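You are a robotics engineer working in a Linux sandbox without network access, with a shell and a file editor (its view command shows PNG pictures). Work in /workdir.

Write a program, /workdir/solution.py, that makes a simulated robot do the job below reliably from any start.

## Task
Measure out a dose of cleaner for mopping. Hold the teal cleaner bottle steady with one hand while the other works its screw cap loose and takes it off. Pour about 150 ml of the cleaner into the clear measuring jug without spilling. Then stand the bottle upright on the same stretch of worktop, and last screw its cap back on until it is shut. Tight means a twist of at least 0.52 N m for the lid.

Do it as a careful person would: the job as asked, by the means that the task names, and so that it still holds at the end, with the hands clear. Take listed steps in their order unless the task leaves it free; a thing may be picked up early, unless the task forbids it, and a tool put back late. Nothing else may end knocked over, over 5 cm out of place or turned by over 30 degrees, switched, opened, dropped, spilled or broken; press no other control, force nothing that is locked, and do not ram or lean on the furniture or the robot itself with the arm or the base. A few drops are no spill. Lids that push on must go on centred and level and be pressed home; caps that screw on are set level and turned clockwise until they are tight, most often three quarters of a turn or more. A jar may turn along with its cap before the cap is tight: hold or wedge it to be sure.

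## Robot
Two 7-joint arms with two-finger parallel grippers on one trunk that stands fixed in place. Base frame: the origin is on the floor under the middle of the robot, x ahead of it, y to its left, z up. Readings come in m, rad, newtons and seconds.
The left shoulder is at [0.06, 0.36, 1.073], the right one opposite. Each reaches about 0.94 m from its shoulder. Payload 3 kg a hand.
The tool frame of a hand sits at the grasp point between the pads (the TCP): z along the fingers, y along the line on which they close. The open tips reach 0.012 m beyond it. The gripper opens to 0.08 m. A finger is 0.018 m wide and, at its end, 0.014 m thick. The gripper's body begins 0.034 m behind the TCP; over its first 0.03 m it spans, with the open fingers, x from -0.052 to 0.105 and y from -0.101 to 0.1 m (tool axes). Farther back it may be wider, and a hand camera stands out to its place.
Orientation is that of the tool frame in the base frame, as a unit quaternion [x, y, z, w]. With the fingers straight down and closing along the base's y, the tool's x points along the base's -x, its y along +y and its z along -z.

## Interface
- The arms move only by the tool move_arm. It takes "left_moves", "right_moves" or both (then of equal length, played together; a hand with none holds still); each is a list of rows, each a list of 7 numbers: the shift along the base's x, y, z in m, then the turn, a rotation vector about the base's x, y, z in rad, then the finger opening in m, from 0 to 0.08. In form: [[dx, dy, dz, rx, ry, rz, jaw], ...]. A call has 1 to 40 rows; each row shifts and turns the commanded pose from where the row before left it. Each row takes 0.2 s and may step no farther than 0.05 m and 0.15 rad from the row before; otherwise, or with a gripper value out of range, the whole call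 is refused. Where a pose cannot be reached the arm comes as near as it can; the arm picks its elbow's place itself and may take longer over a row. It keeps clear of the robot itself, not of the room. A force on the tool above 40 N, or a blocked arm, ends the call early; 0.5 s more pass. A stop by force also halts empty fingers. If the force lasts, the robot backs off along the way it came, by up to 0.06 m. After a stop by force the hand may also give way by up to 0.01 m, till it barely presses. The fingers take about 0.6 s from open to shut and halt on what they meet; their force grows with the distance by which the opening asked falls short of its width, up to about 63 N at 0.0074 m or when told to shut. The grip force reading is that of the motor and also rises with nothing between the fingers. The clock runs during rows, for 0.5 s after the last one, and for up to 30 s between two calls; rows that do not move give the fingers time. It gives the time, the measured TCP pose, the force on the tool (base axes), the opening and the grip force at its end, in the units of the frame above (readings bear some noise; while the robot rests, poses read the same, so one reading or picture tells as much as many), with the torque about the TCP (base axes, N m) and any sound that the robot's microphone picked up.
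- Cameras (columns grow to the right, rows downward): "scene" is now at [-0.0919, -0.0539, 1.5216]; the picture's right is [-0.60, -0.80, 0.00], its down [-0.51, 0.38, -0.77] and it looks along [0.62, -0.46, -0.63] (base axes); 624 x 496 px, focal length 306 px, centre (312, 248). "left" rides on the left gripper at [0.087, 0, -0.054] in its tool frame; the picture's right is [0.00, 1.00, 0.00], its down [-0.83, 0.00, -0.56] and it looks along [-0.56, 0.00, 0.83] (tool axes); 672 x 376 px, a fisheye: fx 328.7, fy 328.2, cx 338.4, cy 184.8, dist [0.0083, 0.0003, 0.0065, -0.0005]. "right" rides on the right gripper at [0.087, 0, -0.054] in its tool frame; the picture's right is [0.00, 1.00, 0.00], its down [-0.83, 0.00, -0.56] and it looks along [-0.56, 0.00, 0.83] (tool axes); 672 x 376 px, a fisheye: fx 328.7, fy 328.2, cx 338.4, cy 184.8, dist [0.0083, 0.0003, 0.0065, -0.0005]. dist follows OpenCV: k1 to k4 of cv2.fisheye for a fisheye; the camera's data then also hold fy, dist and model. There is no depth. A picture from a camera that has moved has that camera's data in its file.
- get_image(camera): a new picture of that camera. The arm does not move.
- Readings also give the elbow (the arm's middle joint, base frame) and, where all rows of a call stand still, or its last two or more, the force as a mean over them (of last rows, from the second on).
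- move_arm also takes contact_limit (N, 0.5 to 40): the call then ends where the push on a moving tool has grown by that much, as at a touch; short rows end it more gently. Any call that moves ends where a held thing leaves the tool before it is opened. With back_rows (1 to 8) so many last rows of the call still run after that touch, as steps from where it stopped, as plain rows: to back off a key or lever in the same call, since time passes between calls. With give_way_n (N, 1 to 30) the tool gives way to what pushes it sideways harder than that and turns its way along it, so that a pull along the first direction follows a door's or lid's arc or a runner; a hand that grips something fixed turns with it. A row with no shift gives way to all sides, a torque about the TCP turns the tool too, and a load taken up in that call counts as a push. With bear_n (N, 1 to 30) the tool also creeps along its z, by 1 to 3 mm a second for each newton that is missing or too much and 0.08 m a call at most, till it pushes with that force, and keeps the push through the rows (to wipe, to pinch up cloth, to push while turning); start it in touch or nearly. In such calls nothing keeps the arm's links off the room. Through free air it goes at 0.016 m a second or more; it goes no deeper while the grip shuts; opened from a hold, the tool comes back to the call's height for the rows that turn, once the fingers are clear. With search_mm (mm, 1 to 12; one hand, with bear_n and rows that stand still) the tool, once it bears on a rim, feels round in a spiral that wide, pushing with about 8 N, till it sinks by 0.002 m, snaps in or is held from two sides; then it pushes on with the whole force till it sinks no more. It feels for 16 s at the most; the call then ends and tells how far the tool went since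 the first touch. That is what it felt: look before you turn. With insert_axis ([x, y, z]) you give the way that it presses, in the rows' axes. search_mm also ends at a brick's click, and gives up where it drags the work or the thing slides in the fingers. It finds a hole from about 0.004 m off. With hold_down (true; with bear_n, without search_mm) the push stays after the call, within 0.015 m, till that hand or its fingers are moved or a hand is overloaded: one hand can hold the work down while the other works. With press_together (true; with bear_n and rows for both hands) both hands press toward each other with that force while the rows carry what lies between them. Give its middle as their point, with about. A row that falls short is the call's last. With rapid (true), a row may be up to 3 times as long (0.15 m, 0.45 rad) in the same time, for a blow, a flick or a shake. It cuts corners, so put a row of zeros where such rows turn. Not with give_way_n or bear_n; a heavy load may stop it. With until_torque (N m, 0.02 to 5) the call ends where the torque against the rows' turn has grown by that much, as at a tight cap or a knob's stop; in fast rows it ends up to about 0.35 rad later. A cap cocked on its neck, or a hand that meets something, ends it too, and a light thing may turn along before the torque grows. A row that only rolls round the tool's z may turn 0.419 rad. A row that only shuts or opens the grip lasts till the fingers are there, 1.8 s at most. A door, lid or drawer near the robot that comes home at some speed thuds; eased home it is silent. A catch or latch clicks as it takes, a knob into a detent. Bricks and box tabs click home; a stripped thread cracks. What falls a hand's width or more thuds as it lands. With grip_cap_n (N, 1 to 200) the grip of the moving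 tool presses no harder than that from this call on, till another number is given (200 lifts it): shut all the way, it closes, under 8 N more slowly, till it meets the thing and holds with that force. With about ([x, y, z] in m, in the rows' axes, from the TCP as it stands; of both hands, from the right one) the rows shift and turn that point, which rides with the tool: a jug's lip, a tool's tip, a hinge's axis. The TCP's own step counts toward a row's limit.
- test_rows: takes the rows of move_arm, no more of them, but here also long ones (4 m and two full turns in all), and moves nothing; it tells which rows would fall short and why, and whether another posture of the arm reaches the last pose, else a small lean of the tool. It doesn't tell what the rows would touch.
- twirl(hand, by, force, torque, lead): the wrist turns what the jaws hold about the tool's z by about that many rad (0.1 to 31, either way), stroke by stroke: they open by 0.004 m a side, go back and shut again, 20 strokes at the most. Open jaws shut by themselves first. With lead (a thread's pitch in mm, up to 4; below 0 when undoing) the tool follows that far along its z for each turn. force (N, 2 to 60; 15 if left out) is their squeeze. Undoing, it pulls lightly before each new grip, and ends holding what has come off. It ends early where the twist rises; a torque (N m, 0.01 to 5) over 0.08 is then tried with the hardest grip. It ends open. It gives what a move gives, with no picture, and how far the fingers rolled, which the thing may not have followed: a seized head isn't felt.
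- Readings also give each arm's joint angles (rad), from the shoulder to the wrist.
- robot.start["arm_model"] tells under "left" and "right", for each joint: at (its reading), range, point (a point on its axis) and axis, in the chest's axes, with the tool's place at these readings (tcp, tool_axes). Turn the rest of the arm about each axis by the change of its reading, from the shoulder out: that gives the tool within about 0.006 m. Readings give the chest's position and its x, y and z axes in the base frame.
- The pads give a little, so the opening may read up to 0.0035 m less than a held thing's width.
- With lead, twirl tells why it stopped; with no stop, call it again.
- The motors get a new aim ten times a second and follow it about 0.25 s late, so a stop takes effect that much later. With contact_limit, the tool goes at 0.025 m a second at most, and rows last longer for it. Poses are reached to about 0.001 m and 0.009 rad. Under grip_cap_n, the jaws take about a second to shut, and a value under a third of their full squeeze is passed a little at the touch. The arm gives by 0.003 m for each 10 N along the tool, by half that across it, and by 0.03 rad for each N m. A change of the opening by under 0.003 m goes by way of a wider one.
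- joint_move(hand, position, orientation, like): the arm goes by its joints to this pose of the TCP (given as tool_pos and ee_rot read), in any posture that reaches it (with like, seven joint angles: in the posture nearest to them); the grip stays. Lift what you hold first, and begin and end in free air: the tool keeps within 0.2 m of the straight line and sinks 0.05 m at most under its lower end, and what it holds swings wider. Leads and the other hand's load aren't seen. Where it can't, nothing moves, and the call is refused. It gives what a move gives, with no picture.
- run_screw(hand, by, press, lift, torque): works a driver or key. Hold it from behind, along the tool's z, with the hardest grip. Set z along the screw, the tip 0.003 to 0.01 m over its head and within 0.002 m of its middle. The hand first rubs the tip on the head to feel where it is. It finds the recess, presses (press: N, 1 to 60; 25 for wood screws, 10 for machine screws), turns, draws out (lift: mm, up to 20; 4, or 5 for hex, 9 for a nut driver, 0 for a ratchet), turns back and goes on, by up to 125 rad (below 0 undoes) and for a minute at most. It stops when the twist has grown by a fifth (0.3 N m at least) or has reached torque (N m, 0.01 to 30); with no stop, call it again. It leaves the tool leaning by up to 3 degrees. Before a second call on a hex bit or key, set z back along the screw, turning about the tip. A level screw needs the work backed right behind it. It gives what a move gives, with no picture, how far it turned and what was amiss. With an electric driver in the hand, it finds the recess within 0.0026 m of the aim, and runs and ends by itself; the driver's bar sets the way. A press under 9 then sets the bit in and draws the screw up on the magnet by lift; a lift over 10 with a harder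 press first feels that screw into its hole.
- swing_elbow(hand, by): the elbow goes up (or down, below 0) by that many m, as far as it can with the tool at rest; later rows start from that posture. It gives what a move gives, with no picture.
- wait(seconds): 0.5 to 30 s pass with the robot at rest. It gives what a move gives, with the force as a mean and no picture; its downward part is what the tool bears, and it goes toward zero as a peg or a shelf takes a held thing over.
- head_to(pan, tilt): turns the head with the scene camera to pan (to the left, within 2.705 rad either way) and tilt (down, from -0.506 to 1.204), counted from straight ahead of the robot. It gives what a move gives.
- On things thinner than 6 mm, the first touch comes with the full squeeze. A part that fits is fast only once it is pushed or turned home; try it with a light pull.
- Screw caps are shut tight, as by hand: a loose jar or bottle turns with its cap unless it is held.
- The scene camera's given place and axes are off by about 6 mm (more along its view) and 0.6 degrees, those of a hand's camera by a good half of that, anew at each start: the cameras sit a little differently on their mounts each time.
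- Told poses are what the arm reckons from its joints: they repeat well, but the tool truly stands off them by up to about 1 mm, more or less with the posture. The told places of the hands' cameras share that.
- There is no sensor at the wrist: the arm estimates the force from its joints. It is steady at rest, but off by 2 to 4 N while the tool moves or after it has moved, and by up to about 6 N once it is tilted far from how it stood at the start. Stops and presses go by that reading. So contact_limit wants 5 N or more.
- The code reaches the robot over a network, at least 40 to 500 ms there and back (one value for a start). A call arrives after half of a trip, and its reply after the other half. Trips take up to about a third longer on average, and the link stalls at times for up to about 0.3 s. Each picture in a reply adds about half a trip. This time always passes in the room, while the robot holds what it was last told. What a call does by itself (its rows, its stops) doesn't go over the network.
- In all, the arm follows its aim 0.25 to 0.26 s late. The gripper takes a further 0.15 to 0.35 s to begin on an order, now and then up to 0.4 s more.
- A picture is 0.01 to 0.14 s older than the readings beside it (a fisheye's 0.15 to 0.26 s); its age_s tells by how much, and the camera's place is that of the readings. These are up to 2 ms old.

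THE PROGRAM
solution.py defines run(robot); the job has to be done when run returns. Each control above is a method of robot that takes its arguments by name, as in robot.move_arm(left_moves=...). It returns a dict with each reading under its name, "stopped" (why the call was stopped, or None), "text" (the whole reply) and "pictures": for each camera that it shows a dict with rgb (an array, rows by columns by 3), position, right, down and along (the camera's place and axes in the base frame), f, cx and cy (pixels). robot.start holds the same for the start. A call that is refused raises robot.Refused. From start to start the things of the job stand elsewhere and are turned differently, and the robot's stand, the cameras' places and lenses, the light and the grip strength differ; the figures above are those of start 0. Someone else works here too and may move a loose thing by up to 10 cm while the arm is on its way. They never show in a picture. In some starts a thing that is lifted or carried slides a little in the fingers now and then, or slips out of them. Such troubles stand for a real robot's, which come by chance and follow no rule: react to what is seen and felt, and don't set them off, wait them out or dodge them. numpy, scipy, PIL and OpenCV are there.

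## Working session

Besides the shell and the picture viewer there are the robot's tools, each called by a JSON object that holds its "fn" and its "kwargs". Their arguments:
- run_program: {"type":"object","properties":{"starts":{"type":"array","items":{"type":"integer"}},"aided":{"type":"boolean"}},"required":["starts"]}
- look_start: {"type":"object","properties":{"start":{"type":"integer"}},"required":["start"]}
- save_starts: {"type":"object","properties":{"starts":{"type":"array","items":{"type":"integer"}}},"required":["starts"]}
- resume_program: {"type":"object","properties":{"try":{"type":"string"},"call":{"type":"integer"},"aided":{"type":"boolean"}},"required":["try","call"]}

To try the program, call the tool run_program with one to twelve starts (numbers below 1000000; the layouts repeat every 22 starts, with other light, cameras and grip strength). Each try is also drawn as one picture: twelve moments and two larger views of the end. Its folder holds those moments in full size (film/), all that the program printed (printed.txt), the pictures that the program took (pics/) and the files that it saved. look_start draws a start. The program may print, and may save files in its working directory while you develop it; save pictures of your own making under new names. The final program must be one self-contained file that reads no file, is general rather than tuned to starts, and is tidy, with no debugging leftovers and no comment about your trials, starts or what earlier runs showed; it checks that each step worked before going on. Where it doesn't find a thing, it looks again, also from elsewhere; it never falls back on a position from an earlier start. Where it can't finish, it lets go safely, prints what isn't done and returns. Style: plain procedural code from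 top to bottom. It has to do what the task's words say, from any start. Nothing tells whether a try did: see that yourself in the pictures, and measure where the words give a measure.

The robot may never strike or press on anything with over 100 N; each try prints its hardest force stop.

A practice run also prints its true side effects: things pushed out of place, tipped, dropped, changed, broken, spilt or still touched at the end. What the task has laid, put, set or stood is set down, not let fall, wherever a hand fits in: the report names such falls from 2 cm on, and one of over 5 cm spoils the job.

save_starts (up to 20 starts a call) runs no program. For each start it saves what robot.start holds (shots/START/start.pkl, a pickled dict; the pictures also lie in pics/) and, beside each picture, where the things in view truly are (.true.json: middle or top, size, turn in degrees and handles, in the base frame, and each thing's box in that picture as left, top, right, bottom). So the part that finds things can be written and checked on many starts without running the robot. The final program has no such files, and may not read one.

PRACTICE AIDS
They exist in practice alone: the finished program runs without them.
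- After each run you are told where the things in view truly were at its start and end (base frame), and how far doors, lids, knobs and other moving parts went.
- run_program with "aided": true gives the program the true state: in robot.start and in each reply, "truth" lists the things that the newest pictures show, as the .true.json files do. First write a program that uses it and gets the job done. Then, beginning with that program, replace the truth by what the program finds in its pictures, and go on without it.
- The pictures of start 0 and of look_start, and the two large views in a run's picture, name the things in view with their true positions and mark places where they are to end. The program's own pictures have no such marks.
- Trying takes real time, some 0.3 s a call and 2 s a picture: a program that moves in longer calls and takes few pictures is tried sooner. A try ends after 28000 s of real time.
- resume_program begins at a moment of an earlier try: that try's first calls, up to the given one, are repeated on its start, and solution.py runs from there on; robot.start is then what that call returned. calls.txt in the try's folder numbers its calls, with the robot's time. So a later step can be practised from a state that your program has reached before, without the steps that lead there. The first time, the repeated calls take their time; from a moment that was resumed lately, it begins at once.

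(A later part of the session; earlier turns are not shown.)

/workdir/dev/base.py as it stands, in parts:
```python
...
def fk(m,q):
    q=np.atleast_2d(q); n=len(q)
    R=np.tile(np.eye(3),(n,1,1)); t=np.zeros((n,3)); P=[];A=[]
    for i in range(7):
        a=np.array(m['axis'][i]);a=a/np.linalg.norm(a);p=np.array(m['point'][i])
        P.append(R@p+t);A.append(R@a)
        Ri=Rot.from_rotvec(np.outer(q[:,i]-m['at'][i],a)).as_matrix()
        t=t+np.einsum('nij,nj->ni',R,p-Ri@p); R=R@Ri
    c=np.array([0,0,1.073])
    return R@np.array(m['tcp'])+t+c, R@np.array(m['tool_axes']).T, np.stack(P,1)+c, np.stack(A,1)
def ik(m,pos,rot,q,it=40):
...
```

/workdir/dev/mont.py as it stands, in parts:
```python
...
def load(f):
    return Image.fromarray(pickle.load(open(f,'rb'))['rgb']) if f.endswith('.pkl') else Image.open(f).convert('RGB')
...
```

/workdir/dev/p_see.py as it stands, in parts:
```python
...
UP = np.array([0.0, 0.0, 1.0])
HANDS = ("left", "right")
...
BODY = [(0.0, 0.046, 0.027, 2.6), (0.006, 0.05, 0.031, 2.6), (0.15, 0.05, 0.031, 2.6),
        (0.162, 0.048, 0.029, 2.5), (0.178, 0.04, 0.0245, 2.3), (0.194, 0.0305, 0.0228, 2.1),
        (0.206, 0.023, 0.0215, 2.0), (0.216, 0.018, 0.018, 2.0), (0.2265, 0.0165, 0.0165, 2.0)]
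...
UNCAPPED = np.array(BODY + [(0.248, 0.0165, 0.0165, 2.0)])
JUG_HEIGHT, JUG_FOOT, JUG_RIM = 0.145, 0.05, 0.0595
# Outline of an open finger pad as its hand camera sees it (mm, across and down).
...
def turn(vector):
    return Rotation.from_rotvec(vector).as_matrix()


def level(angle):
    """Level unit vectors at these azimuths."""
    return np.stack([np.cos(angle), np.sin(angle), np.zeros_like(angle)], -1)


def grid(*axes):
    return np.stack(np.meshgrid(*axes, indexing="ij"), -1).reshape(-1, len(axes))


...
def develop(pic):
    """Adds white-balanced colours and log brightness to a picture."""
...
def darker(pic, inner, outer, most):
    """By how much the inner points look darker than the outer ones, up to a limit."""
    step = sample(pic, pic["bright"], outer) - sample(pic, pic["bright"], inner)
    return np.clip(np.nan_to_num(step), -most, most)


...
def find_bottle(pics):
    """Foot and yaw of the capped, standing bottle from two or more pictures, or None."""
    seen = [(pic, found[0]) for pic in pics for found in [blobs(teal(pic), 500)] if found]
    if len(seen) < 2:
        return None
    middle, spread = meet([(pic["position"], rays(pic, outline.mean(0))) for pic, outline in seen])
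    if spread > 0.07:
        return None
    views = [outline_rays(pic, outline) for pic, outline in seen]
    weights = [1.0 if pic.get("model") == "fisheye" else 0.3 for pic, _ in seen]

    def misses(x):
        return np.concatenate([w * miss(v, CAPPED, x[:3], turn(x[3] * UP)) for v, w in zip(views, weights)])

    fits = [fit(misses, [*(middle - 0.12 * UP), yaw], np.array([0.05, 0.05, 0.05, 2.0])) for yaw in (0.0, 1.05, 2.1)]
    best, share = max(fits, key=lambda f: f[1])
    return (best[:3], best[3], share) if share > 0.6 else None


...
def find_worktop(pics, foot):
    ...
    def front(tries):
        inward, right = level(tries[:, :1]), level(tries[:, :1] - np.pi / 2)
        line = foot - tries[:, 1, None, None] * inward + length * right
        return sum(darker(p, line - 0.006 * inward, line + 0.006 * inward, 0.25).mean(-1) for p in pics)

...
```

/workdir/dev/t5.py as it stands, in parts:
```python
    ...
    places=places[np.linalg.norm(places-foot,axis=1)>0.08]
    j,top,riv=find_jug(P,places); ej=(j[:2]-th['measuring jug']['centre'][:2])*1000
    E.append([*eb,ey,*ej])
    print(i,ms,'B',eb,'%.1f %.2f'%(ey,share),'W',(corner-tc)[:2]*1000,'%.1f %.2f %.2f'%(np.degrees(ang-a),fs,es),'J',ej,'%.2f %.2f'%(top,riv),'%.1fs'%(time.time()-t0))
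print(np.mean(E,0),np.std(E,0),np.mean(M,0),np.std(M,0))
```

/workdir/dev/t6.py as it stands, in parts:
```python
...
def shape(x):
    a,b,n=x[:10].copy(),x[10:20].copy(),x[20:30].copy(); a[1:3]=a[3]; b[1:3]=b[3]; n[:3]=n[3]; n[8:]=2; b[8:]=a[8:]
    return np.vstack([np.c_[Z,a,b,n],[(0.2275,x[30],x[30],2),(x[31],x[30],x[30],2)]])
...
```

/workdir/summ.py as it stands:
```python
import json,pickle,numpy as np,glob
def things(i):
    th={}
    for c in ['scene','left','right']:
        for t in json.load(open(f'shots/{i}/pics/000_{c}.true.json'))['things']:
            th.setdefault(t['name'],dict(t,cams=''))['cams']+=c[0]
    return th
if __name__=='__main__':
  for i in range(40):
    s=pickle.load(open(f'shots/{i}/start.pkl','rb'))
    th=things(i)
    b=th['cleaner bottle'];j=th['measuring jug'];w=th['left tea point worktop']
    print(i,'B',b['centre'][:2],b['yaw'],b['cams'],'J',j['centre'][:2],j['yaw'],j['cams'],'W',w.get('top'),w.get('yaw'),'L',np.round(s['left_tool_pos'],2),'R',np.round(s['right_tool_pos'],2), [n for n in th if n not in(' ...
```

```bash
cd /workdir; python3 - <<'E'
s=open('dev/p_see.py').read()
a=s.index('BODY = '); b=s.index('JUG_HEIGHT,')
s=s[:a]+'''BODY = [(0.0, 0.047, 0.028, 2.8), (0.008, 0.0493, 0.03, 2.8), (0.148, 0.0493, 0.03, 2.8),
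        (0.162, 0.048, 0.0293, 2.7), (0.178, 0.04, 0.0236, 2.7), (0.194, 0.0304, 0.022, 2.4),
        (0.206, 0.0235, 0.0213, 2.2), (0.216, 0.018, 0.018, 2.0), (0.2265, 0.017, 0.017, 2.0)]
CAPPED = np.array(BODY + [(0.2275, 0.0193, 0.0193, 2.0), (0.2505, 0.0193, 0.0193, 2.0)])
UNCAPPED = np.array(BODY + [(0.248, 0.0165, 0.0165, 2.0)])
'''+s[b:]
s=s.replace('''        return sum(darker(p, line - 0.006 * inward, line + 0.006 * inward, 0.25).mean(-1) for p in pics)''','''        return sum(darker(p, edge - 0.005 * inward, edge + 0.005 * inward, 0.2).mean(-1)
                   for p in pics for edge in (line, line - 0.03 * UP))''')
s=s.replace("if share > 0.6 else","if share > 0.5 else")
open('dev/p_see.py','w').write(s)
s=open('dev/t5.py').read()
s=s.replace("ej=(j[:2]-th['measuring jug']['centre'][:2])*1000","ej=(j[:2]-th['measuring jug']['centre'][:2]+0.0183*level(np.radians(th['measuring jug']['yaw']))[:2])*1000")
s=s.replace("    print(i,ms,","    WW.append([*((corner-tc)@level(a)*1000,(corner-tc)@level(a+np.pi/2)*1000),np.degrees(ang-a),fs,es,top,top-riv,share])\n    if len(sys.argv)>3: print(i,ms,").replace("E=[];","E=[];WW=[];")
s+="np.set_printoptions(precision=2);print(np.abs(E).max(0));print(np.min(WW,0),np.max(WW,0),np.mean(WW,0))\n"
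open('dev/t5.py','w').write(s)
E
python3 dev/t5.py 0 40
```

```text
[ 0.  -1.1 -0.2  0.2 -0.3  1. ] [2.1 1.5 1.8 1.8 4.2 3.5] [-1.3  0.   1.9] [2.7 2.2 3.3]
[ 4.57  4.42  4.9   5.32 11.38  9.11]
[-21.78  -6.25  -0.57   0.32   0.26   0.47   0.08   0.61] [-5.95 14.4   1.11  0.93  0.6   0.98  0.59  0.84] [-11.38   2.77   0.06   0.7    0.46   0.81   0.4    0.75]
```

```bash
cd /workdir; cat > dev/p_plan.py <<'E'


# ---------------------------------------------------------------- arms and the room

CAMERA = np.array([0.087, 0.0, -0.054])
CAMERA_DIP = 0.597
# Balls that cover a hand: x, y, z in tool axes, and radius.
HAND_BALLS = np.array([(0, 0.045, -0.008, 0.02), (0, -0.045, -0.008, 0.02), (0.087, 0, -0.054, 0.022),
                       (0, 0.068, -0.068, 0.042), (0, -0.068, -0.068, 0.042), (0, 0, -0.075, 0.042),
                       (0, 0, -0.13, 0.055), (0, 0, -0.2, 0.062)])
RADII = np.r_[HAND_BALLS[:, 3], 0.075, 0.085, 0.08, 0.08, 0.08, 0.08]
JUG_REACH = 0.108       # from the jug's axis to the end of its handle
FREE_DEPTH = 0.275      # behind this, the worktop is taken to be full of other things
CAP_GRIP = 0.243        # height of the TCP on the cap, over the bottle's foot
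BODY_GRIP = {1: 0.1, -1: 0.125}     # height of the hold, with the camera above or below it
BODY_BACK = 0.023       # the short fingers hold the bottle this far from its axis
NECK = 0.016
MOUTH = UNCAPPED[-1, 0]
# The lip's way into the pour: tilt in degrees, distance short of the jug's axis, height over the worktop.
LIP_WAY = np.array([(0, 0.16, 0.268), (15, 0.125, 0.272), (30, 0.085, 0.27), (45, 0.04, 0.262),
                    (55, 0.016, 0.248), (65, 0.014, 0.224), (75, 0.014, 0.2), (82, 0.016, 0.19),
                    (92, 0.018, 0.186)])


def other(hand):
    return HANDS[hand == "left"]


def wrap(angle, period=2 * np.pi):
    return (angle + period / 2) % period - period / 2


def carried(axes, vector):
    return (axes @ np.asarray(vector)[..., None])[..., 0]


def hand_axes(azimuth, pitch, side):
    """Tool axes for fingers that point along azimuth and pitch; side 1 has the camera above, -1 below."""
    azimuth, pitch, side = (v[..., None] for v in np.broadcast_arrays(azimuth, pitch, side))
    z = level(azimuth[..., 0]) * np.cos(pitch) - UP * np.sin(pitch)
    y = level(azimuth[..., 0] - np.pi / 2) * side
    return np.stack([np.cross(y, z), y, z], -1)


def chain(arm, q):
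    """TCP, tool axes, and a point and the axis of each joint, for rows of joint angles."""
    axes, shift = np.tile(np.eye(3), (len(q), 1, 1)), np.tile(arm["chest"], (len(q), 1))
    points, spins = [], []
    for i, (point, axis) in enumerate(zip(arm["point"], arm["axis"])):
        points.append(axes @ point + shift)
        spins.append(axes @ axis)
        cross = np.cross(np.eye(3), axis / np.linalg.norm(axis))
        angle = (q[:, i] - arm["at"][i])[:, None, None]
        axes = axes @ (np.eye(3) + np.sin(angle) * cross + (1 - np.cos(angle)) * (cross @ cross))
        shift = points[-1] - axes @ point
    return axes @ arm["tcp"] + shift, axes @ arm["tool_axes"].T, np.stack(points, 1), np.stack(spins, 1)


def solve(arm, q, tcp, axes, rounds):
    """Joint angles near q for these poses, eased away from their limits, and the error that is left."""
    low, high = arm["range"].T
    for k in range(rounds + 1):
        at, now, points, spins = chain(arm, q)
        error = np.c_[tcp - at, 0.3 * Rotation.from_matrix(axes @ now.swapaxes(1, 2)).as_rotvec()]
        if k == rounds:
            return q, np.linalg.norm(error, axis=1)
        columns = np.concatenate([np.cross(spins, at[:, None] - points), 0.3 * spins], 2)
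        jacobian = columns.swapaxes(1, 2)
        ease = -0.15 * ((2 * q - low - high) / (high - low)) ** 5 * (k < rounds - 2)
        wanted = (error - carried(jacobian, ease))[..., None]
        step = ease + (columns @ np.linalg.solve(jacobian @ columns + 2e-4 * np.eye(6), wanted))[..., 0]
        q = np.clip(q + step * np.minimum(1, 0.5 / (np.abs(step).max(1, keepdims=True) + 1e-9)), low, high)


def hand_balls(tcp, axes):
    return tcp[..., None, :] + HAND_BALLS[:, :3] @ axes.swapaxes(-1, -2)


def arm_balls(arm, q):
    """Centres of balls that cover the arm, in the order of RADII."""
    tcp, axes, points, _ = chain(arm, q.reshape(-1, 7))
    shoulder, elbow, wrist = points[:, 1], points[:, 3], points[:, 5]
    links = [wrist, (2 * wrist + elbow) / 3, (wrist + 2 * elbow) / 3, elbow, (elbow + shoulder) / 2, shoulder]
    return np.concatenate([hand_balls(tcp, axes), np.stack(links, 1)], 1).reshape(q.shape[:-1] + (-1, 3))


def on_worktop(room, points):
    """Distance from the worktop's left end, depth behind its front edge and height over it."""
    d = points - room["corner"]
    return d @ level(room["inward"] - np.pi / 2), d @ level(room["inward"]), d[..., 2]


def clearance(room, balls, bottle=None, other_arm=None):
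    """The least room that an arm's balls have from the furniture, the jug, the bottle and the other arm."""
    def beyond(a, b):
        return np.hypot(np.maximum(a, 0), np.maximum(b, 0)) + np.minimum(np.maximum(a, b), 0)

    radii = RADII[:balls.shape[-2]]
    along, depth, height = on_worktop(room, balls)
    gaps = [along + 0.22, 0.58 - depth, beyond(-depth, height), beyond(FREE_DEPTH - depth, height - 0.245)]
    stands = [(room["jug"], JUG_REACH, JUG_HEIGHT)]
    if bottle is not None:
        stands += [(bottle, 0.05, 0.17), (bottle, 0.022, 0.251)]
    for foot, radius, top in stands:
        gaps.append(beyond(np.linalg.norm((balls - foot)[..., :2], axis=-1) - radius, height - top))
    if other_arm is not None:
        for centres in other_arm.reshape(-1, len(RADII), 3):
            gaps.append((np.linalg.norm(balls[..., None, :] - centres, axis=-1) - RADII).min(-1) - 0.015)
    return (np.min(gaps, 0) - radii).min(-1)


def cramped(gap):
    """A cost that rises as room runs out; what would touch is ruled out."""
    return np.clip(1 - gap / 0.05, 0, None) ** 2 + 100.0 * (gap < 0)


def strain(arm, q):
    """A cost for joints near their limits, a stretched elbow and a straight wrist."""
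    low, high = arm["range"].T
    near = np.c_[np.minimum(q - low, high - q) / 0.6, (q[:, 3] - 0.45) / 0.7, np.abs(q[:, 5]) / 0.6]
    return 2 * (np.clip(1 - near, 0, None) ** 2).sum(1)


def best_ways(arm, room, tcps, axes, costs, bottle=None, other_arm=None, start=None):
    """Ranks ways (rows of poses) by how well the arm follows them: a list of (cost, index, joint angles).

    Without start, each way is tried from several postures.
    """
    shoulder = arm["chest"] + arm["point"][1]
    wrists = tcps - 0.207 * axes[..., 2]
    rough = costs + cramped(clearance(room, hand_balls(tcps, axes), bottle, other_arm).min(1))
    rough += 100.0 * (np.linalg.norm(wrists - shoulder, axis=-1).max(1) > 0.805)
    index = np.argsort(rough)[:min(400, np.sum(rough < 100))]
    if not len(index):
        return []
    if start is None:
        seeds = np.array([(0, 0.3, 0, 1.7, j5, 1.2, j7) for j5 in (-1.5, 1.5) for j7 in (-2.3, 0.7)])
        index, q = np.repeat(index, len(seeds)), np.tile(seeds, (len(index), 1))
        aim = wrists[index, 0] - shoulder
        q[:, 0] = np.arctan2(aim[:, 1], aim[:, 0]) * arm["axis"][0, 2]
    else:
        q = np.tile(start, (len(index), 1))
    joints, worst = np.zeros((len(q), 0, 7)), np.zeros(len(q))
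    for k in range(tcps.shape[1]):
        last = q
        q, error = solve(arm, q, tcps[index, k], axes[index, k], 7 if k else 30)
        cost = strain(arm, q) + cramped(clearance(room, arm_balls(arm, q), bottle, other_arm))
        keep = (error < 0.003) & (cost < 100) & ((np.abs(q - last).max(1) < 1.2) | (k == 0))
        joints = np.concatenate([joints, q[:, None]], 1)[keep]
        index, q, worst = index[keep], q[keep], np.maximum(worst, cost)[keep]
        if not len(index):
            return []
    total = worst + costs[index]
    return [(total[i], index[i], joints[i]) for i in np.argsort(total)]


# ---------------------------------------------------------------- planning the job

def hold_pose(foot, azimuth, side):
    """TCP and tool axes that hold the upright bottle from its narrow side."""
    axes = hand_axes(azimuth, 0.0, side)
    return foot + BODY_GRIP[side] * UP - BODY_BACK * axes[..., 2], axes


def pour_pose(jug, heading, tilt):
    """The bottle's foot, and its turn from upright, when tilted (degrees) along heading over the jug."""
    short, height = (np.interp(tilt, LIP_WAY[:, 0], LIP_WAY[:, k]) for k in (1, 2))
    tip = turn(np.radians(tilt) * level(heading + np.pi / 2))
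    lip = jug - short * level(heading) + height * UP
    return lip - carried(tip, MOUTH * UP + NECK * level(heading)), tip


def pour_way(room, spot, azimuth, side, heading, roll, tilts):
    """Poses of the holding hand from the bottle's spot, round the front of the jug, into the pour."""
    jug, front = room["jug"], room["inward"] + np.pi
    away = spot - jug
    begin, end = wrap(np.arctan2(away[..., 1], away[..., 0]) - front), wrap(heading + np.pi - front)
    far, near = np.linalg.norm(away[..., :2], axis=-1), LIP_WAY[0, 1] + NECK
    swing = wrap(heading + roll * np.pi / 2 - azimuth)
    poses = []
    for share in np.linspace(0, 1, 5):
        foot = jug + (far + share * (near - far))[..., None] * level(front + begin + share * (end - begin))
        poses.append(hold_pose(foot + (LIP_WAY[0, 2] - MOUTH) * UP, azimuth + share * swing, side))
    grip, upright = hold_pose(np.zeros(3), azimuth + swing, side)
    for tilt in tilts:
        foot, tip = pour_pose(jug, heading, tilt)
        poses.append((foot + carried(tip, grip), tip @ upright))
    return poses


def stacked(poses):
    return np.stack([p[0] for p in poses], -2), np.stack([p[1] for p in poses], -3)


def cap_ways(arm, room, spots, other_arm=None):
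    """Ways down onto the cap of a bottle at these spots, with the wrist in the middle of its range."""
    aim = spots - arm["chest"] - arm["point"][1]
    axes = hand_axes(np.arctan2(aim[:, 1], aim[:, 0]) + np.pi / 4, np.pi / 2, -1)
    poses = [(spots + (CAP_GRIP + over) * UP, axes) for over in (0.04, 0.0)]
    return best_ways(arm, room, *stacked(poses), np.zeros(len(spots)), other_arm=other_arm)


def passing(a, b, point):
    """How near the level lines from a to b come to a point."""
    way, to = (b - a)[..., :2], (point - a)[..., :2]
    share = np.clip(np.sum(way * to, -1) / (np.sum(way * way, -1) + 1e-9), 0, 1)
    return np.linalg.norm(to - share[..., None] * way, axis=-1)


def plan_job(arms, room, bottle):
    """Chooses the hand that holds, the spot where the bottle is opened and shut, and the way to pour."""
    places = grid(np.arange(0.09, 0.69, 0.03), [0.075, 0.13])
    spots = room["corner"] + places[:, :1] * level(room["inward"] - np.pi / 2) + places[:, 1:] * level(room["inward"])
    near = np.linalg.norm((bottle - room["jug"])[:2])
    spots = spots[(passing(bottle, spots, room["jug"]) > min(0.165, near - 0.003))
                  & (np.linalg.norm(spots - room["jug"], axis=1) > 0.17)]
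    plans = []
    for holder in HANDS:
        capping = {i: cost for cost, i, _ in cap_ways(arms[other(holder)], room, spots)[::-1]}
        if not capping:
            continue
        choices = grid(sorted(capping), room["inward"] + np.radians(np.arange(-90, 91, 15)), [-1, 1], [-0.8, -0.4, 0, 0.4, 0.8])
        spot, (heading, roll, swing) = spots[choices[:, 0].astype(int)], choices[:, 1:].T
        azimuth = heading + roll * np.pi / 2 - swing
        costs = (np.array([capping[i] for i in choices[:, 0]]) + 0.1 * np.abs(swing)
                 + 0.3 * np.linalg.norm(spot - bottle, axis=1) + 0.1 * np.abs(heading - room["inward"]))
        for side in SIDES:
            tcp, axes = hold_pose(spot, azimuth, side)
            poses = [(tcp - 0.06 * axes[..., 2], axes), (tcp, axes)]
            poses += pour_way(room, spot, azimuth, side, heading, roll, (25, 50, 70, 90))
            for cost, i, joints in best_ways(arms[holder], room, *stacked(poses), costs)[:10]:
                plans.append(dict(cost=cost, holder=holder, side=side, spot=spot[i], azimuth=azimuth[i],
                                  heading=heading[i], roll=roll[i], joints=joints))
    return sorted(plans, key=lambda plan: plan["cost"])
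SIDES=(1,-1)
E
cat > dev/t8.py <<'E'
import sys,time,pickle; sys.path.insert(0,'.')
exec(open('dev/p_see.py').read()+open('dev/p_plan.py').read())
from summ import things
np.set_printoptions(precision=2,suppress=True,linewidth=200)
def setup(i):
    s=pickle.load(open(f'shots/{i}/start.pkl','rb')); th=things(i); w=th['left tea point worktop']
    arms={h:dict({k:np.array(v,float) for k,v in s['arm_model'][h].items()},chest=np.array(s['chest position'])) for h in HANDS}
    a=np.radians(w['yaw']+90); tc=np.array(w['top'])-0.309*level(a)+0.3735*level(a+np.pi/2)
    j=th['measuring jug']; jug=np.array([*j['centre'][:2],0.91])-0.0183*level(np.radians(j['yaw']))
    return s,arms,dict(corner=tc,inward=a,jug=jug),np.array([*th['cleaner bottle']['centre'][:2],0.91]),np.radians(th['cleaner bottle']['yaw'])
if __name__=='__main__':
  for i in range(22):
    s,arms,room,b,yaw=setup(i); t=time.time()
    P=plan_job(arms,room,b); out=[]
    for h in HANDS:
        for sd in SIDES:
            q=[p for p in P if p['holder']==h and p['side']==sd]
            out.append('%s%+d %.2f (%.2f,%.2f) a%4d h%3d'%(h[0],sd,q[0]['cost'],*q[0]['spot'][:2],np.degrees(q[0]['azimuth']),np.degrees(q[0]['heading'])) if q else '%s%+d -'%(h[0],sd))
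    print(i,' | '.join(out),'%.1fs'%(time.time()-t),flush=True)
E
python3 dev/t8.py
```

```text
0 l+1 - | l-1 - | r+1 - | r-1 - 0.1s
1 l+1 - | l-1 - | r+1 - | r-1 - 0.2s
2 l+1 - | l-1 - | r+1 - | r-1 - 0.1s
3 l+1 - | l-1 - | r+1 - | r-1 - 0.2s
4 l+1 - | l-1 - | r+1 - | r-1 - 0.1s
5 l+1 - | l-1 - | r+1 - | r-1 - 0.1s
6 l+1 - | l-1 - | r+1 - | r-1 - 0.1s
7 l+1 - | l-1 - | r+1 - | r-1 - 0.1s
8 l+1 - | l-1 - | r+1 - | r-1 - 0.2s
9 l+1 - | l-1 - | r+1 - | r-1 - 0.1s
10 l+1 - | l-1 - | r+1 - | r-1 - 0.1s
11 l+1 - | l-1 - | r+1 - | r-1 - 0.2s
12 l+1 - | l-1 - | r+1 - | r-1 - 0.1s
13 l+1 - | l-1 - | r+1 - | r-1 - 0.1s
14 l+1 - | l-1 - | r+1 - | r-1 - 0.2s
15 l+1 - | l-1 - | r+1 - | r-1 - 0.2s
16 l+1 - | l-1 - | r+1 - | r-1 - 0.2s
17 l+1 - | l-1 - | r+1 - | r-1 - 0.2s
18 l+1 - | l-1 - | r+1 - | r-1 - 0.2s
19 l+1 - | l-1 - | r+1 - | r-1 - 0.1s
20 l+1 - | l-1 - | r+1 - | r-1 - 0.2s
21 l+1 - | l-1 - | r+1 - | r-1 - 0.1s
```

```bash
cd /workdir; cat > dev/t9.py <<'E'
exec(open('dev/t8.py').read().split("if __name__")[0])
s,arms,room,b,yaw=setup(4)
for h in HANDS:
    q=np.array([s[h+'_joint angles']]); print(chain(arms[h],q)[0],s[h+'_tool_pos'],clearance(room,arm_balls(arms[h],q)),strain(arms[h],q))
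print(room)
spot=np.array([[0.66,0.04,0.91]])
print(cap_ways(arms['right'],room,spot)); print(cap_ways(arms['left'],room,spot))
az=np.radians([-85.]);hd=np.radians([5.])
t,a=stacked(pour_way(room,spot,az,1,hd,np.array([-1]),(25,50,70,90)))
print(t,clearance(room,hand_balls(t,a)))
E
python3 dev/t9.py
```

```text
[[0.43 0.3  1.34]] [0.4309, 0.3005, 1.3361] [0.27] [0.]
[[ 0.46 -0.16  1.38]] [0.4579, -0.1601, 1.3851] [0.35] [0.]
{'corner': array([0.58, 0.5 , 0.91]), 'inward': np.float64(0.0), 'jug': array([ 0.72, -0.16,  0.91])}
[(np.float64(0.6895436233611442), np.int64(0), array([[ 0.5 ,  0.69,  0.19,  0.74, -0.12,  1.72, -0.75],
       [ 0.47,  0.61,  0.19,  0.99, -0.11,  1.55, -0.74]])), (np.float64(0.6899680277119223), np.int64(0), array([[ 0.68,  0.7 , -0.19,  0.74,  0.12,  1.72, -0.82],
       [ 0.7 ,  0.61, -0.19,  0.99,  0.11,  1.55, -0.83]])), (np.float64(0.6930751539050913), np.int64(0), array([[ 0.47,  0.7 ,  0.25,  0.74, -0.16,  1.72, -0.73],
       [ 0.44,  0.62,  0.26,  0.99, -0.15,  1.55, -0.72]])), (np.float64(0.6935403387026438), np.int64(0), array([[ 0.7 ,  0.7 , -0.25,  0.74,  0.16,  1.72, -0.84],
       [ 0.74,  0.62, -0.26,  0.99,  0.15,  1.55, -0.85]]))]
[(np.float64(0.0), np.int64(0), array([[ 0.37,  0.43,  0.17,  1.16, -0.07,  1.55,  0.82],
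       [ 0.37,  0.41,  0.16,  1.3 , -0.06,  1.43,  0.82]])), (np.float64(0.0), np.int64(0), array([[ 0.58,  0.43, -0.13,  1.17,  0.05,  1.55,  0.76],
       [ 0.59,  0.41, -0.13,  1.3 ,  0.05,  1.43,  0.76]])), (np.float64(0.0), np.int64(0), array([[ 0.64,  0.44, -0.22,  1.16,  0.09,  1.55,  0.74],
       [ 0.66,  0.41, -0.22,  1.3 ,  0.09,  1.44,  0.74]]))]
[[[ 0.66  0.06  1.03]
  [ 0.6   0.03  1.03]
  [ 0.56 -0.03  1.03]
  [ 0.54 -0.09  1.03]
  [ 0.54 -0.15  1.03]
  [ 0.54 -0.15  1.05]
  [ 0.57 -0.15  1.08]
  [ 0.56 -0.15  1.09]
  [ 0.55 -0.15  1.11]]] [[ 0.06  0.06  0.06  0.03 -0.01 -0.   -0.01  0.01  0.04]]
```

```bash
cd /workdir; python3 - <<'E'
s=open('dev/p_plan.py').read()
s=s.replace("(0, 0.068, -0.068, 0.042), (0, -0.068, -0.068, 0.042), (0, 0, -0.075, 0.042)","(0, 0.068, -0.068, 0.039), (0, -0.068, -0.068, 0.039), (0, 0, -0.075, 0.042)")
a=s.index("LIP_WAY = "); b=s.index("def other(")
s=s[:a]+'''LIP_WAY = np.array([(0, 0.18, 0.268), (15, 0.15, 0.28), (30, 0.105, 0.282), (45, 0.06, 0.275),
                    (55, 0.03, 0.262), (65, 0.016, 0.24), (75, 0.014, 0.21), (82, 0.016, 0.194),
                    (92, 0.018, 0.186)])


'''+s[b:]
s=s.replace("np.arctan2(aim[:, 1], aim[:, 0]) + np.pi / 4, np.pi / 2, -1)","np.arctan2(aim[:, 1], aim[:, 0]) + np.pi / 4 * arm[\"axis\"][0, 2], np.pi / 2, -1)")
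open('dev/p_plan.py','w').write(s)
E
cat > dev/t9.py <<'E'
exec(open('dev/t8.py').read().split("if __name__")[0])
s,arms,room,b,yaw=setup(4)
spot=np.array([[0.66,0.04,0.91]])
az=np.radians([-85.]);hd=np.radians([5.])
for sd in (1,-1):
    t,a=stacked(pour_way(room,spot,az,sd,hd,np.array([-1]),range(5,95,5)))
    print((1000*clearance(room,hand_balls(t,a))).astype(int))
E
python3 dev/t9.py; python3 dev/t8.py
```

```text
[[57 57 65 44 10 12 15 18 17 16 14 13 11  9  7  4  7 10 16 22 30 35 36]]
[[ 36  36  44  44  10  10  11  13  10   7   5   2   0  -3  -7 -10  -9  -7  -2   1   7  12  18]]
0 l+1 0.81 (0.57,-0.28) a   0 h-90 | l-1 - | r+1 - | r-1 - 0.5s
1 l+1 1.43 (0.60,0.10) a   0 h-45 | l-1 - | r+1 0.86 (0.60,0.19) a -37 h 29 | r-1 - 0.6s
2 l+1 - | l-1 - | r+1 0.85 (0.60,0.19) a -37 h 29 | r-1 - 0.6s
3 l+1 0.89 (0.65,-0.03) a  45 h-45 | l-1 - | r+1 0.85 (0.65,0.21) a -30 h 59 | r-1 - 1.0s
4 l+1 0.97 (0.65,0.02) a -97 h 14 | l-1 - | r+1 0.82 (0.65,0.08) a -52 h 14 | r-1 - 0.7s
5 l+1 0.84 (0.60,0.05) a  37 h-29 | l-1 - | r+1 0.80 (0.60,0.11) a -52 h 14 | r-1 - 0.8s
6 l+1 1.90 (0.65,0.06) a  30 h-59 | l-1 - | r+1 0.86 (0.65,0.12) a -45 h 45 | r-1 - 0.6s
7 l+1 1.35 (0.60,0.11) a   0 h 90 | l-1 - | r+1 0.81 (0.60,0.11) a -52 h 14 | r-1 - 0.7s
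8 l+1 0.93 (0.60,0.06) a  22 h-45 | l-1 - | r+1 0.86 (0.60,0.15) a -44 h  0 | r-1 - 0.8s
9 l+1 1.33 (0.60,0.11) a   0 h 90 | l-1 - | r+1 0.81 (0.60,0.11) a -52 h 14 | r-1 - 0.6s
10 l+1 1.96 (0.65,0.06) a  14 h-75 | l-1 - | r+1 0.90 (0.65,0.12) a -45 h 45 | r-1 - 0.7s
11 l+1 0.92 (0.60,0.06) a  30 h-59 | l-1 - | r+1 0.87 (0.60,0.15) a -44 h  0 | r-1 - 0.9s
12 l+1 0.83 (0.60,0.03) a  45 h-45 | l-1 - | r+1 0.79 (0.60,-0.03) a -75 h 14 | r-1 - 1.0s
13 l+1 0.94 (0.60,0.08) a  14 h-75 | l-1 - | r+1 0.81 (0.60,0.11) a -52 h 14 | r-1 - 0.7s
14 l+1 0.92 (0.60,0.06) a  14 h-75 | l-1 - | r+1 0.84 (0.60,0.15) a -44 h  0 | r-1 - 0.9s
15 l+1 0.80 (0.60,0.02) a  45 h-45 | l-1 - | r+1 0.76 (0.60,0.02) a -67 h  0 | r-1 - 1.1s
16 l+1 - | l-1 - | r+1 - | r-1 - 0.2s
17 l+1 0.87 (0.60,0.06) a  30 h-59 | l-1 - | r+1 0.81 (0.60,-0.03) a -75 h 14 | r-1 - 1.1s
18 l+1 0.90 (0.60,0.05) a  45 h-45 | l-1 - | r+1 0.87 (0.60,0.11) a -52 h 14 | r-1 - 1.0s
19 l+1 1.29 (0.60,0.11) a  30 h-59 | l-1 - | r+1 0.82 (0.60,0.11) a -52 h 14 | r-1 - 0.7s
20 l+1 0.83 (0.60,0.06) a  60 h-29 | l-1 - | r+1 0.83 (0.60,0.15) a -45 h 45 | r-1 - 1.1s
21 l+1 1.01 (0.60,0.08) a   7 h-59 | l-1 - | r+1 0.87 (0.60,0.05) a -60 h 29 | r-1 - 0.8s
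```

```bash
cd /workdir; cat > dev/t9.py <<'E'
exec(open('dev/t8.py').read().split("if __name__")[0])
for i in range(22):
    s,arms,room,b,yaw=setup(i); P=[develop(p) for p in s['pictures'].values()]
    g=grid(np.arange(0.05,0.8,0.004),np.arange(0.1,0.58,0.004))
    c=room['corner']+g[:,:1]*level(room['inward']-np.pi/2)+g[:,1:]*level(room['inward'])+0.23*UP
    ring=level(np.linspace(0,2*np.pi,12,endpoint=False))
    sc=sum(np.percentile(darker(p,c[:,None]+0.008*ring,c[:,None]+0.04*ring,1.0),20,axis=-1).clip(0) for p in P)
    k=sc.argmax(); print(i,'roll',g[k],'%.2f %.2f'%(sc[k],sc[np.linalg.norm(g-g[k],axis=1)>0.06].max()),'jug',np.array(on_worktop(room,room['jug'])[:2]),'bottle',np.array(on_worktop(room,b)[:2]))
E
python3 dev/t9.py
```

```text
0 roll [0.4  0.12] 1.66 1.05 jug [0.48 0.19] bottle [0.24 0.05]
1 roll [0.34 0.31] 1.33 1.00 jug [0.64 0.07] bottle [0.2  0.07]
2 roll [0.38 0.3 ] 1.77 1.75 jug [0.56 0.17] bottle [0.25 0.08]
3 roll [0.59 0.39] 3.00 1.66 jug [0.59 0.24] bottle [0.17 0.1 ]
4 roll [0.59 0.38] 1.74 1.53 jug [0.65 0.14] bottle [0.33 0.12]
5 roll [0.24 0.39] 2.06 1.09 jug [0.56 0.21] bottle [0.35 0.05]
6 roll [0.24 0.4 ] 1.67 1.27 jug [0.53 0.19] bottle [0.12 0.04]
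7 roll [0.19 0.34] 1.77 1.05 jug [0.58 0.1 ] bottle [0.3  0.06]
8 roll [0.36 0.3 ] 1.56 1.41 jug [0.61 0.11] bottle [0.11 0.15]
9 roll [0.54 0.48] 1.62 1.31 jug [0.57 0.1 ] bottle [0.3  0.07]
10 roll [0.24 0.4 ] 2.07 1.34 jug [0.54 0.16] bottle [0.04 0.26]
11 roll [0.39 0.1 ] 1.80 1.73 jug [0.64 0.12] bottle [0.1  0.17]
12 roll [0.19 0.35] 1.47 1.40 jug [0.52 0.17] bottle [0.26 0.18]
13 roll [0.59 0.35] 2.68 1.16 jug [0.59 0.15] bottle [0.33 0.15]
14 roll [0.24 0.38] 1.40 1.20 jug [0.62 0.08] bottle [0.17 0.06]
15 roll [0.6  0.43] 2.00 1.34 jug [0.72 0.2 ] bottle [0.47 0.07]
16 roll [0.13 0.42] 1.88 1.51 jug [0.65 0.37] bottle [0.51 0.1 ]
17 roll [0.46 0.48] 1.88 1.52 jug [0.68 0.31] bottle [0.29 0.16]
18 roll [0.41 0.16] 1.40 1.09 jug [0.63 0.21] bottle [0.1  0.05]
19 roll [0.6  0.41] 2.77 1.33 jug [0.53 0.19] bottle [0.28 0.09]
20 roll [0.63 0.48] 1.95 1.16 jug [0.56 0.27] bottle [0.2  0.11]
21 roll [0.6  0.35] 3.00 1.58 jug [0.63 0.07] bottle [0.16 0.15]
```

```bash
cd /workdir; python3 - <<'E'
s=open('dev/p_plan.py').read()
s=s.replace('BODY_GRIP = {1: 0.1, -1: 0.125}     # height of the hold, with the camera above or below it','BODY_GRIP = 0.1         # height of the TCP on the body')
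s=s.replace('''    gaps = [along + 0.22, 0.58 - depth, beyond(-depth, height), beyond(FREE_DEPTH - depth, height - 0.245)]
''','''    jug_along, jug_depth, _ = on_worktop(room, room["jug"])
    free = np.maximum(FREE_DEPTH, jug_depth - 0.7 * np.maximum(np.abs(along - jug_along) - 0.1, 0))
    gaps = [along + 0.22, 0.58 - depth, beyond(-depth, height), beyond(free - depth, height - 0.245)]
''')
a=s.index('def hold_pose(')
s=s[:a]+'''def hold_pose(foot, azimuth):
    """TCP and tool axes that hold the upright bottle from its narrow side."""
    axes = hand_axes(azimuth, 0.0, 1)
    return foot + BODY_GRIP * UP - BODY_BACK * axes[..., 2], axes


def pour_pose(jug, heading, tilt):
    """The bottle's foot, and its turn from upright, when tilted (degrees) along heading over the jug."""
    short, height = (np.interp(tilt, LIP_WAY[:, 0], LIP_WAY[:, k]) for k in (1, 2))
    tip = turn(np.radians(tilt) * level(heading + np.pi / 2))
    lip = jug - short * level(heading) + height * UP
    return lip - carried(tip, MOUTH * UP + NECK * level(heading)), tip


def carry_way(room, spot, azimuth, heading, roll):
    """Feet and azimuths of the upright bottle from its spot, round the front of the jug, to the pour."""
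    jug, front = room["jug"], room["inward"] + np.pi
    away = spot - jug
    begin, end = wrap(np.arctan2(away[..., 1], away[..., 0]) - front), wrap(heading + np.pi - front)
    far, near = np.linalg.norm(away[..., :2], axis=-1), LIP_WAY[0, 1] + NECK
    swing = wrap(heading + roll * np.pi / 2 - azimuth)
    lift = (LIP_WAY[0, 2] - MOUTH) * UP
    return [(jug + lift + np.asarray(far + s * (near - far))[..., None] * level(front + begin + s * (end - begin)),
             azimuth + s * swing) for s in np.linspace(0, 1, 6)]


def pour_way(room, spot, azimuth, heading, roll):
    """Poses of the holding hand from the bottle's spot into the pour."""
    poses = [hold_pose(*stand) for stand in carry_way(room, spot, azimuth, heading, roll)]
    grip, upright = hold_pose(np.zeros(3), heading + roll * np.pi / 2)
    for tilt in (25, 50, 70, 90):
        foot, tip = pour_pose(room["jug"], heading, tilt)
        poses.append((foot + carried(tip, grip), tip @ upright))
    return poses


def stacked(poses):
    return np.stack([p[0] for p in poses], -2), np.stack([p[1] for p in poses], -3)


def from_shoulder(arm, points):
    """Azimuth of these points as seen from the arm's shoulder."""
    aim = points - arm["chest"] - arm["point"][1]
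    return np.arctan2(aim[..., 1], aim[..., 0])


def cap_ways(arm, room, spots, other_arm=None):
    """Ways down onto the cap of a bottle at these spots, with the wrist in the middle of its range."""
    axes = hand_axes(from_shoulder(arm, spots) + np.pi / 4 * arm["axis"][0, 2], np.pi / 2, -1)
    poses = [(spots + (CAP_GRIP + over) * UP, axes) for over in (HOVER, 0.0)]
    return best_ways(arm, room, *stacked(poses), np.zeros(len(spots)), other_arm=other_arm)


def passing(a, b, point):
    """How near the lines from a to b come to a point."""
    way, to = b - a, point - a
    share = np.clip(np.sum(way * to, -1) / (np.sum(way * way, -1) + 1e-9), 0, 1)
    return np.linalg.norm(to - share[..., None] * way, axis=-1)


def watch_ways(arm, room, heading, pouring):
    """Poses from which this hand's camera sees jug and lip past the pouring arm, whose balls are given."""
    around, dip, aside, far = grid(np.radians(np.arange(0, 360, 12)), [0.35, 0.5, 0.65], [-0.55, 0.55], [0.3, 0.35]).T
    eye = room["jug"] + 0.06 * UP + far[:, None] * (np.sin(dip)[:, None] * UP - np.cos(dip)[:, None] * level(around))
    axes = hand_axes(around, dip + CAMERA_DIP, -1)
    axes = turn(aside[:, None] * carried(axes, (-np.cos(CAMERA_DIP), 0, -np.sin(CAMERA_DIP)))) @ axes
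    tcp = eye - carried(axes, CAMERA)
    foot, tip = pour_pose(room["jug"], heading, 75)
    body = foot + np.linspace(0.02, 0.16, 5)[:, None] * tip[:, 2]
    blockers, sizes = np.vstack([pouring[-2], pouring[-1], body]), np.r_[RADII, RADII, [0.045] * 5]
    sight = (passing(eye[:, None], room["jug"] + 0.02 * UP, blockers) - sizes).min(1)
    apart = np.linalg.norm(hand_balls(tcp, axes)[:, :, None] - body, axis=-1).min((1, 2)) - 0.11
    along, depth, _ = on_worktop(room, tcp)
    costs = (cramped(sight - 0.04) + cramped(apart) + 0.5 * np.abs(np.cos(around - heading)) + np.abs(dip - 0.5)
             + 2 * (far - 0.3) + 0.3 * ((along > 0.72) | (depth < 0.04)))
    return best_ways(arm, room, tcp[:, None], axes[:, None], costs, other_arm=pouring)


def plan_job(arms, room, bottle, holders=HANDS, held=None):
    """Chooses the hand that holds, the spot where the bottle is opened and shut, and the way to pour.

    With held (joint angles and azimuth) the bottle is in the hand already and keeps its spot.
    """
    places = grid(np.arange(0.09, 0.69, 0.03), [0.08, 0.13])
    spots = room["corner"] + places[:, :1] * level(room["inward"] - np.pi / 2) + places[:, 1:] * level(room["inward"])
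    near = np.linalg.norm(bottle - room["jug"])
    spots = spots[(passing(bottle, spots, room["jug"]) > min(0.165, near - 0.003))
                  & (np.linalg.norm(spots - room["jug"], axis=1) > 0.17)]
    if held:
        spots = bottle[None]
    plans = []
    for holder in holders:
        capping = {i: cost for cost, i, _ in cap_ways(arms[other(holder)], room, spots)[::-1]}
        if not capping:
            continue
        headings = room["inward"] + np.radians(np.arange(-90, 91, 15))
        choices = grid(sorted(capping), headings, [-1, 1], [0] if held else [-0.8, -0.4, 0, 0.4, 0.8])
        spot, (heading, roll, swing) = spots[choices[:, 0].astype(int)], choices[:, 1:].T
        azimuth = held[1] + 0 * swing if held else heading + roll * np.pi / 2 - swing
        costs = (np.array([capping[i] for i in choices[:, 0]]) + 0.1 * np.abs(wrap(heading + roll * np.pi / 2 - azimuth))
                 + 0.3 * np.linalg.norm(spot - bottle, axis=1) + 0.1 * np.abs(heading - room["inward"]))
        tcp, axes = hold_pose(spot, azimuth)
        poses = [(tcp - STAND_OFF * axes[..., 2], axes), (tcp, axes)] + pour_way(room, spot, azimuth, heading, roll)
        ways = best_ways(arms[holder], room, *stacked(poses[2:] if held else poses), costs, start=held and held[0])
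        for cost, i, joints in {way[1]: way for way in ways[::-1]}.values():
            plans.append(dict(cost=cost, holder=holder, capper=other(holder), spot=spot[i], azimuth=azimuth[i],
                              heading=heading[i], roll=roll[i], joints=joints))
    whole = []
    for plan in sorted(plans, key=lambda plan: plan["cost"])[:40]:
        if len(whole) >= 4 and plan["cost"] > min(p["cost"] for p in whole) - 0.3:
            break
        arm, balls = arms[plan["capper"]], arm_balls(arms[plan["holder"]], plan["joints"])
        capping = cap_ways(arm, room, plan["spot"][None], balls[:2])
        watching = capping and watch_ways(arm, room, plan["heading"], balls)
        if watching:
            cost = plan["cost"] + 0.5 * capping[0][0] + 0.5 * watching[0][0]
            whole.append(dict(plan, cost=cost, over_cap=capping[0][2][0], watch=watching[0][2][0]))
    return sorted(whole, key=lambda plan: plan["cost"])


def plan_fetch(arms, room, foot, yaw, plan):
    """The hand and the way that take the bottle by its cap to the planned spot and, if they can, turn it."""
    needed = wrap(plan["azimuth"] - yaw, np.pi)
    options = []
    for hand, arm in arms.items():
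        aside, pitch, by = grid(np.radians(np.arange(-180, 180, 20)), np.radians([90, 70, 50, 30]),
                                [needed, needed - np.copysign(np.pi, needed), 0.0]).T
        azimuth = from_shoulder(arm, foot) + aside
        poses = [(foot + share * (plan["spot"] - foot) + CAP_GRIP * UP + 0 * by[:, None],
                  hand_axes(azimuth + max(0, 1.25 * share - 0.25) * by, pitch, -1)) for share in np.linspace(0, 1, 6)]
        ends = [(tcp - HOVER * axes[..., 2], axes) for tcp, axes in (poses[0], poses[-1])]
        tcps, axes = stacked(ends[:1] + poses + ends[1:])
        unturned = np.abs(wrap(by - needed, np.pi)) > 0.1
        costs = 0.1 * np.abs(by) + 0.6 * (np.pi / 2 - pitch) + 2.0 * unturned + 0.05 * np.abs(aside)
        costs += 100.0 * (unturned & (np.linalg.norm(plan["spot"] - foot) < 0.03))
        for cost, i, joints in best_ways(arm, room, tcps, axes, costs)[:1]:
            options.append(dict(cost=cost, hand=hand, joints=joints, tcps=tcps[i], axes=axes[i]))
    return min(options, key=lambda option: option["cost"], default=None)


def parking(arm, room, q, bottle, other_arm):
    """Joint angles, near q, with the hand high up and out of the way of the other arm's balls."""
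    azimuth, far, high = grid(np.radians(np.arange(-90, 91, 15)), [0.3, 0.38, 0.46], [0.27, 0.36]).T
    tcp = arm["chest"] + arm["point"][1] + far[:, None] * level(azimuth) + high[:, None] * UP
    costs = np.linalg.norm(tcp - chain(arm, q[None])[0], axis=1)
    ways = best_ways(arm, room, tcp[:, None], hand_axes(azimuth, np.pi / 2, -1)[:, None], costs, bottle, other_arm)
    return ways[0][2][0] if ways else None


def route(arm, room, start, goal, bottle, other_arm):
    """Corners of a free way through joint space from start to goal, or None."""
    random = np.random.default_rng(0)
    share = np.linspace(0, 1, 9)[1:, None]
    ends = clearance(room, arm_balls(arm, np.array([start, goal])), bottle, other_arm)
    ramp = np.minimum(np.minimum(ends[0] + np.linspace(0, 0.2, 24), ends[1] + np.linspace(0.2, 0, 24)), 0.02)
    best = start + np.array([[1 / 3], [2 / 3]]) * (goal - start)
    for spread in (0.9, 0.6, 0.4, 0.25, 0.15):
        noise = random.normal(size=(150, 1, 7)) + 0.6 * random.normal(size=(150, 2, 7))
        vias = np.clip(best + noise * np.linspace(0, spread, 150)[:, None, None], *(arm["range"] + [0.1, -0.1]).T)
        corners = np.concatenate([np.tile(start, (150, 1, 1)), vias, np.tile(goal, (150, 1, 1))], 1)
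        legs = np.diff(corners, axis=1)
        path = (corners[:, :-1, None] + share * legs[:, :, None]).reshape(150, 24, 7)
        gap = clearance(room, arm_balls(arm, path), bottle, other_arm)
        lack = np.maximum(ramp - gap, 0).max(1)
        costs = np.linalg.norm(legs, axis=-1).sum(1) + 6 * (np.clip(1 - gap / 0.06, 0, None) ** 2).mean(1) + 150 * lack
        best, short = vias[costs.argmin()], lack[costs.argmin()]
    return [start, *best, goal] if short < 0.012 else None
'''
s=s.replace("NECK = 0.016\n","STAND_OFF = 0.07        # the holding hand comes in from this far\nHOVER = 0.045           # the hand for the cap comes down from this far\nNECK = 0.016\n")
open('dev/p_plan.py','w').write(s)
E
cat > dev/t9.py <<'E'
exec(open('dev/t8.py').read().split("if __name__")[0])
for i in range(22):
    s,arms,room,b,yaw=setup(i); t=time.time()
    P=plan_job(arms,room,b)
    if not P: print(i,'none'); continue
    p=P[0]; t1=time.time()-t; f=plan_fetch(arms,room,b,yaw,p)
    w=chain(arms[p['capper']],p['watch'][None])
    o='%d %s %.2f (%.2f,%.2f) a%d h%d watch %s'%(i,p['holder'],p['cost'],*p['spot'][:2],np.degrees(p['azimuth']),np.degrees(p['heading']),w[0][0]-room['jug'])
    if f:
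        h=f['hand']; q={k:np.array(s[k+'_joint angles']) for k in HANDS}; fb=arm_balls(arms[h],f['joints'])
        g=clearance(room,arm_balls(arms[other(h)],q[other(h)]),None,fb); pk=parking(arms[other(h)],room,q[other(h)],b,fb)
        r=route(arms[h],room,q[h],f['joints'][0],b,arm_balls(arms[other(h)],pk))
        o+=' fetch %s %.2f pitch %d g %.2f route %s'%(h,f['cost'],np.degrees(np.arcsin(-f['axes'][0][2,2].clip(-1,1))),g,None if r is None else '%.1f'%np.linalg.norm(np.diff(r,axis=0),axis=1).sum())
    print(o,'%.1fs %.1fs'%(t1,time.time()-t),flush=True)
E
python3 dev/t9.py
```

```text
0 left 1.05 (0.56,-0.31) a0 h-90 watch [-0.18 -0.03  0.2 ] fetch right 0.10 pitch 90 g 0.02 route 1.0 0.9s 1.6s
1 right 1.08 (0.61,0.22) a-29 h14 watch [0.07 0.21 0.23] fetch left 0.16 pitch 90 g 0.12 route 0.4 1.1s 1.7s
2 right 1.05 (0.61,0.19) a-37 h29 watch [-0.06  0.14  0.23] fetch left 0.13 pitch 90 g 0.06 route 0.7 1.0s 1.7s
3 right 0.96 (0.66,0.21) a-30 h59 watch [-0.11  0.14  0.2 ] fetch left 0.06 pitch 90 g 0.17 route 0.4 1.4s 2.0s
4 right 0.97 (0.66,0.14) a-37 h29 watch [-0.07  0.17  0.2 ] fetch left 0.08 pitch 90 g 0.16 route 1.1 1.1s 1.7s
5 right 0.99 (0.61,0.05) a-60 h29 watch [-0.05  0.19  0.26] fetch left 0.05 pitch 90 g 0.06 route 0.5 1.2s 1.9s
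6 right 1.02 (0.66,0.21) a-30 h59 watch [-0.11  0.14  0.2 ] fetch left 0.07 pitch 90 g 0.12 route 0.7 1.0s 1.6s
7 right 1.06 (0.61,0.14) a-44 h0 watch [-0.03  0.19  0.26] fetch left 0.08 pitch 90 g 0.13 route 0.5 1.1s 1.7s
8 right 1.03 (0.61,0.09) a-52 h14 watch [-0.03  0.18  0.2 ] fetch left 0.14 pitch 90 g 0.04 route 0.5 1.3s 1.9s
9 right 1.08 (0.61,0.17) a-37 h29 watch [0.06 0.14 0.23] fetch left 0.06 pitch 90 g 0.10 route 0.5 1.0s 1.6s
10 right 1.10 (0.66,0.06) a-52 h14 watch [0.03 0.19 0.26] 1.1s 1.1s
11 right 1.03 (0.61,0.09) a-52 h14 watch [-0.03  0.18  0.2 ] fetch left 0.10 pitch 90 g -0.01 route 1.0 1.4s 2.0s
12 right 1.01 (0.61,0.03) a-60 h29 watch [-0.1   0.15  0.2 ] fetch right 0.35 pitch 70 g 0.01 route 1.1 1.4s 2.0s
13 right 1.02 (0.61,0.08) a-52 h14 watch [0.03 0.19 0.26] fetch left 0.10 pitch 90 g 0.05 route 0.6 1.1s 1.6s
14 right 1.00 (0.61,0.09) a-52 h14 watch [-0.03  0.18  0.2 ] fetch left 0.03 pitch 90 g 0.04 route 0.7 1.3s 2.0s
15 right 0.95 (0.61,0.02) a-60 h29 watch [-0.1   0.15  0.2 ] fetch left 0.09 pitch 90 g 0.11 route 0.5 1.4s 2.0s
16 right 1.03 (0.61,-0.01) a-30 h59 watch [-0.15  0.17  0.23] fetch right 0.13 pitch 90 g 0.11 route 0.9 2.3s 2.8s
17 right 0.98 (0.66,0.12) a-45 h45 watch [-0.11  0.19  0.23] fetch left 0.01 pitch 90 g 0.14 route 0.9 1.9s 2.6s
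18 right 0.99 (0.61,0.23) a-30 h59 watch [-0.11  0.14  0.2 ] fetch left 0.06 pitch 90 g 0.09 route 0.7 1.5s 2.2s
19 right 1.02 (0.61,0.23) a-30 h59 watch [-0.14  0.08  0.23] fetch left 0.09 pitch 90 g 0.16 route 0.6 1.2s 1.8s
20 right 1.00 (0.61,0.12) a-45 h45 watch [-0.09  0.17  0.26] fetch left 0.15 pitch 90 g 0.04 route 0.6 1.6s 2.3s
21 right 1.09 (0.61,0.23) a-29 h14 watch [-0.01  0.2   0.26] fetch left 0.07 pitch 90 g 0.14 route 1.0 1.3s 1.9s
```

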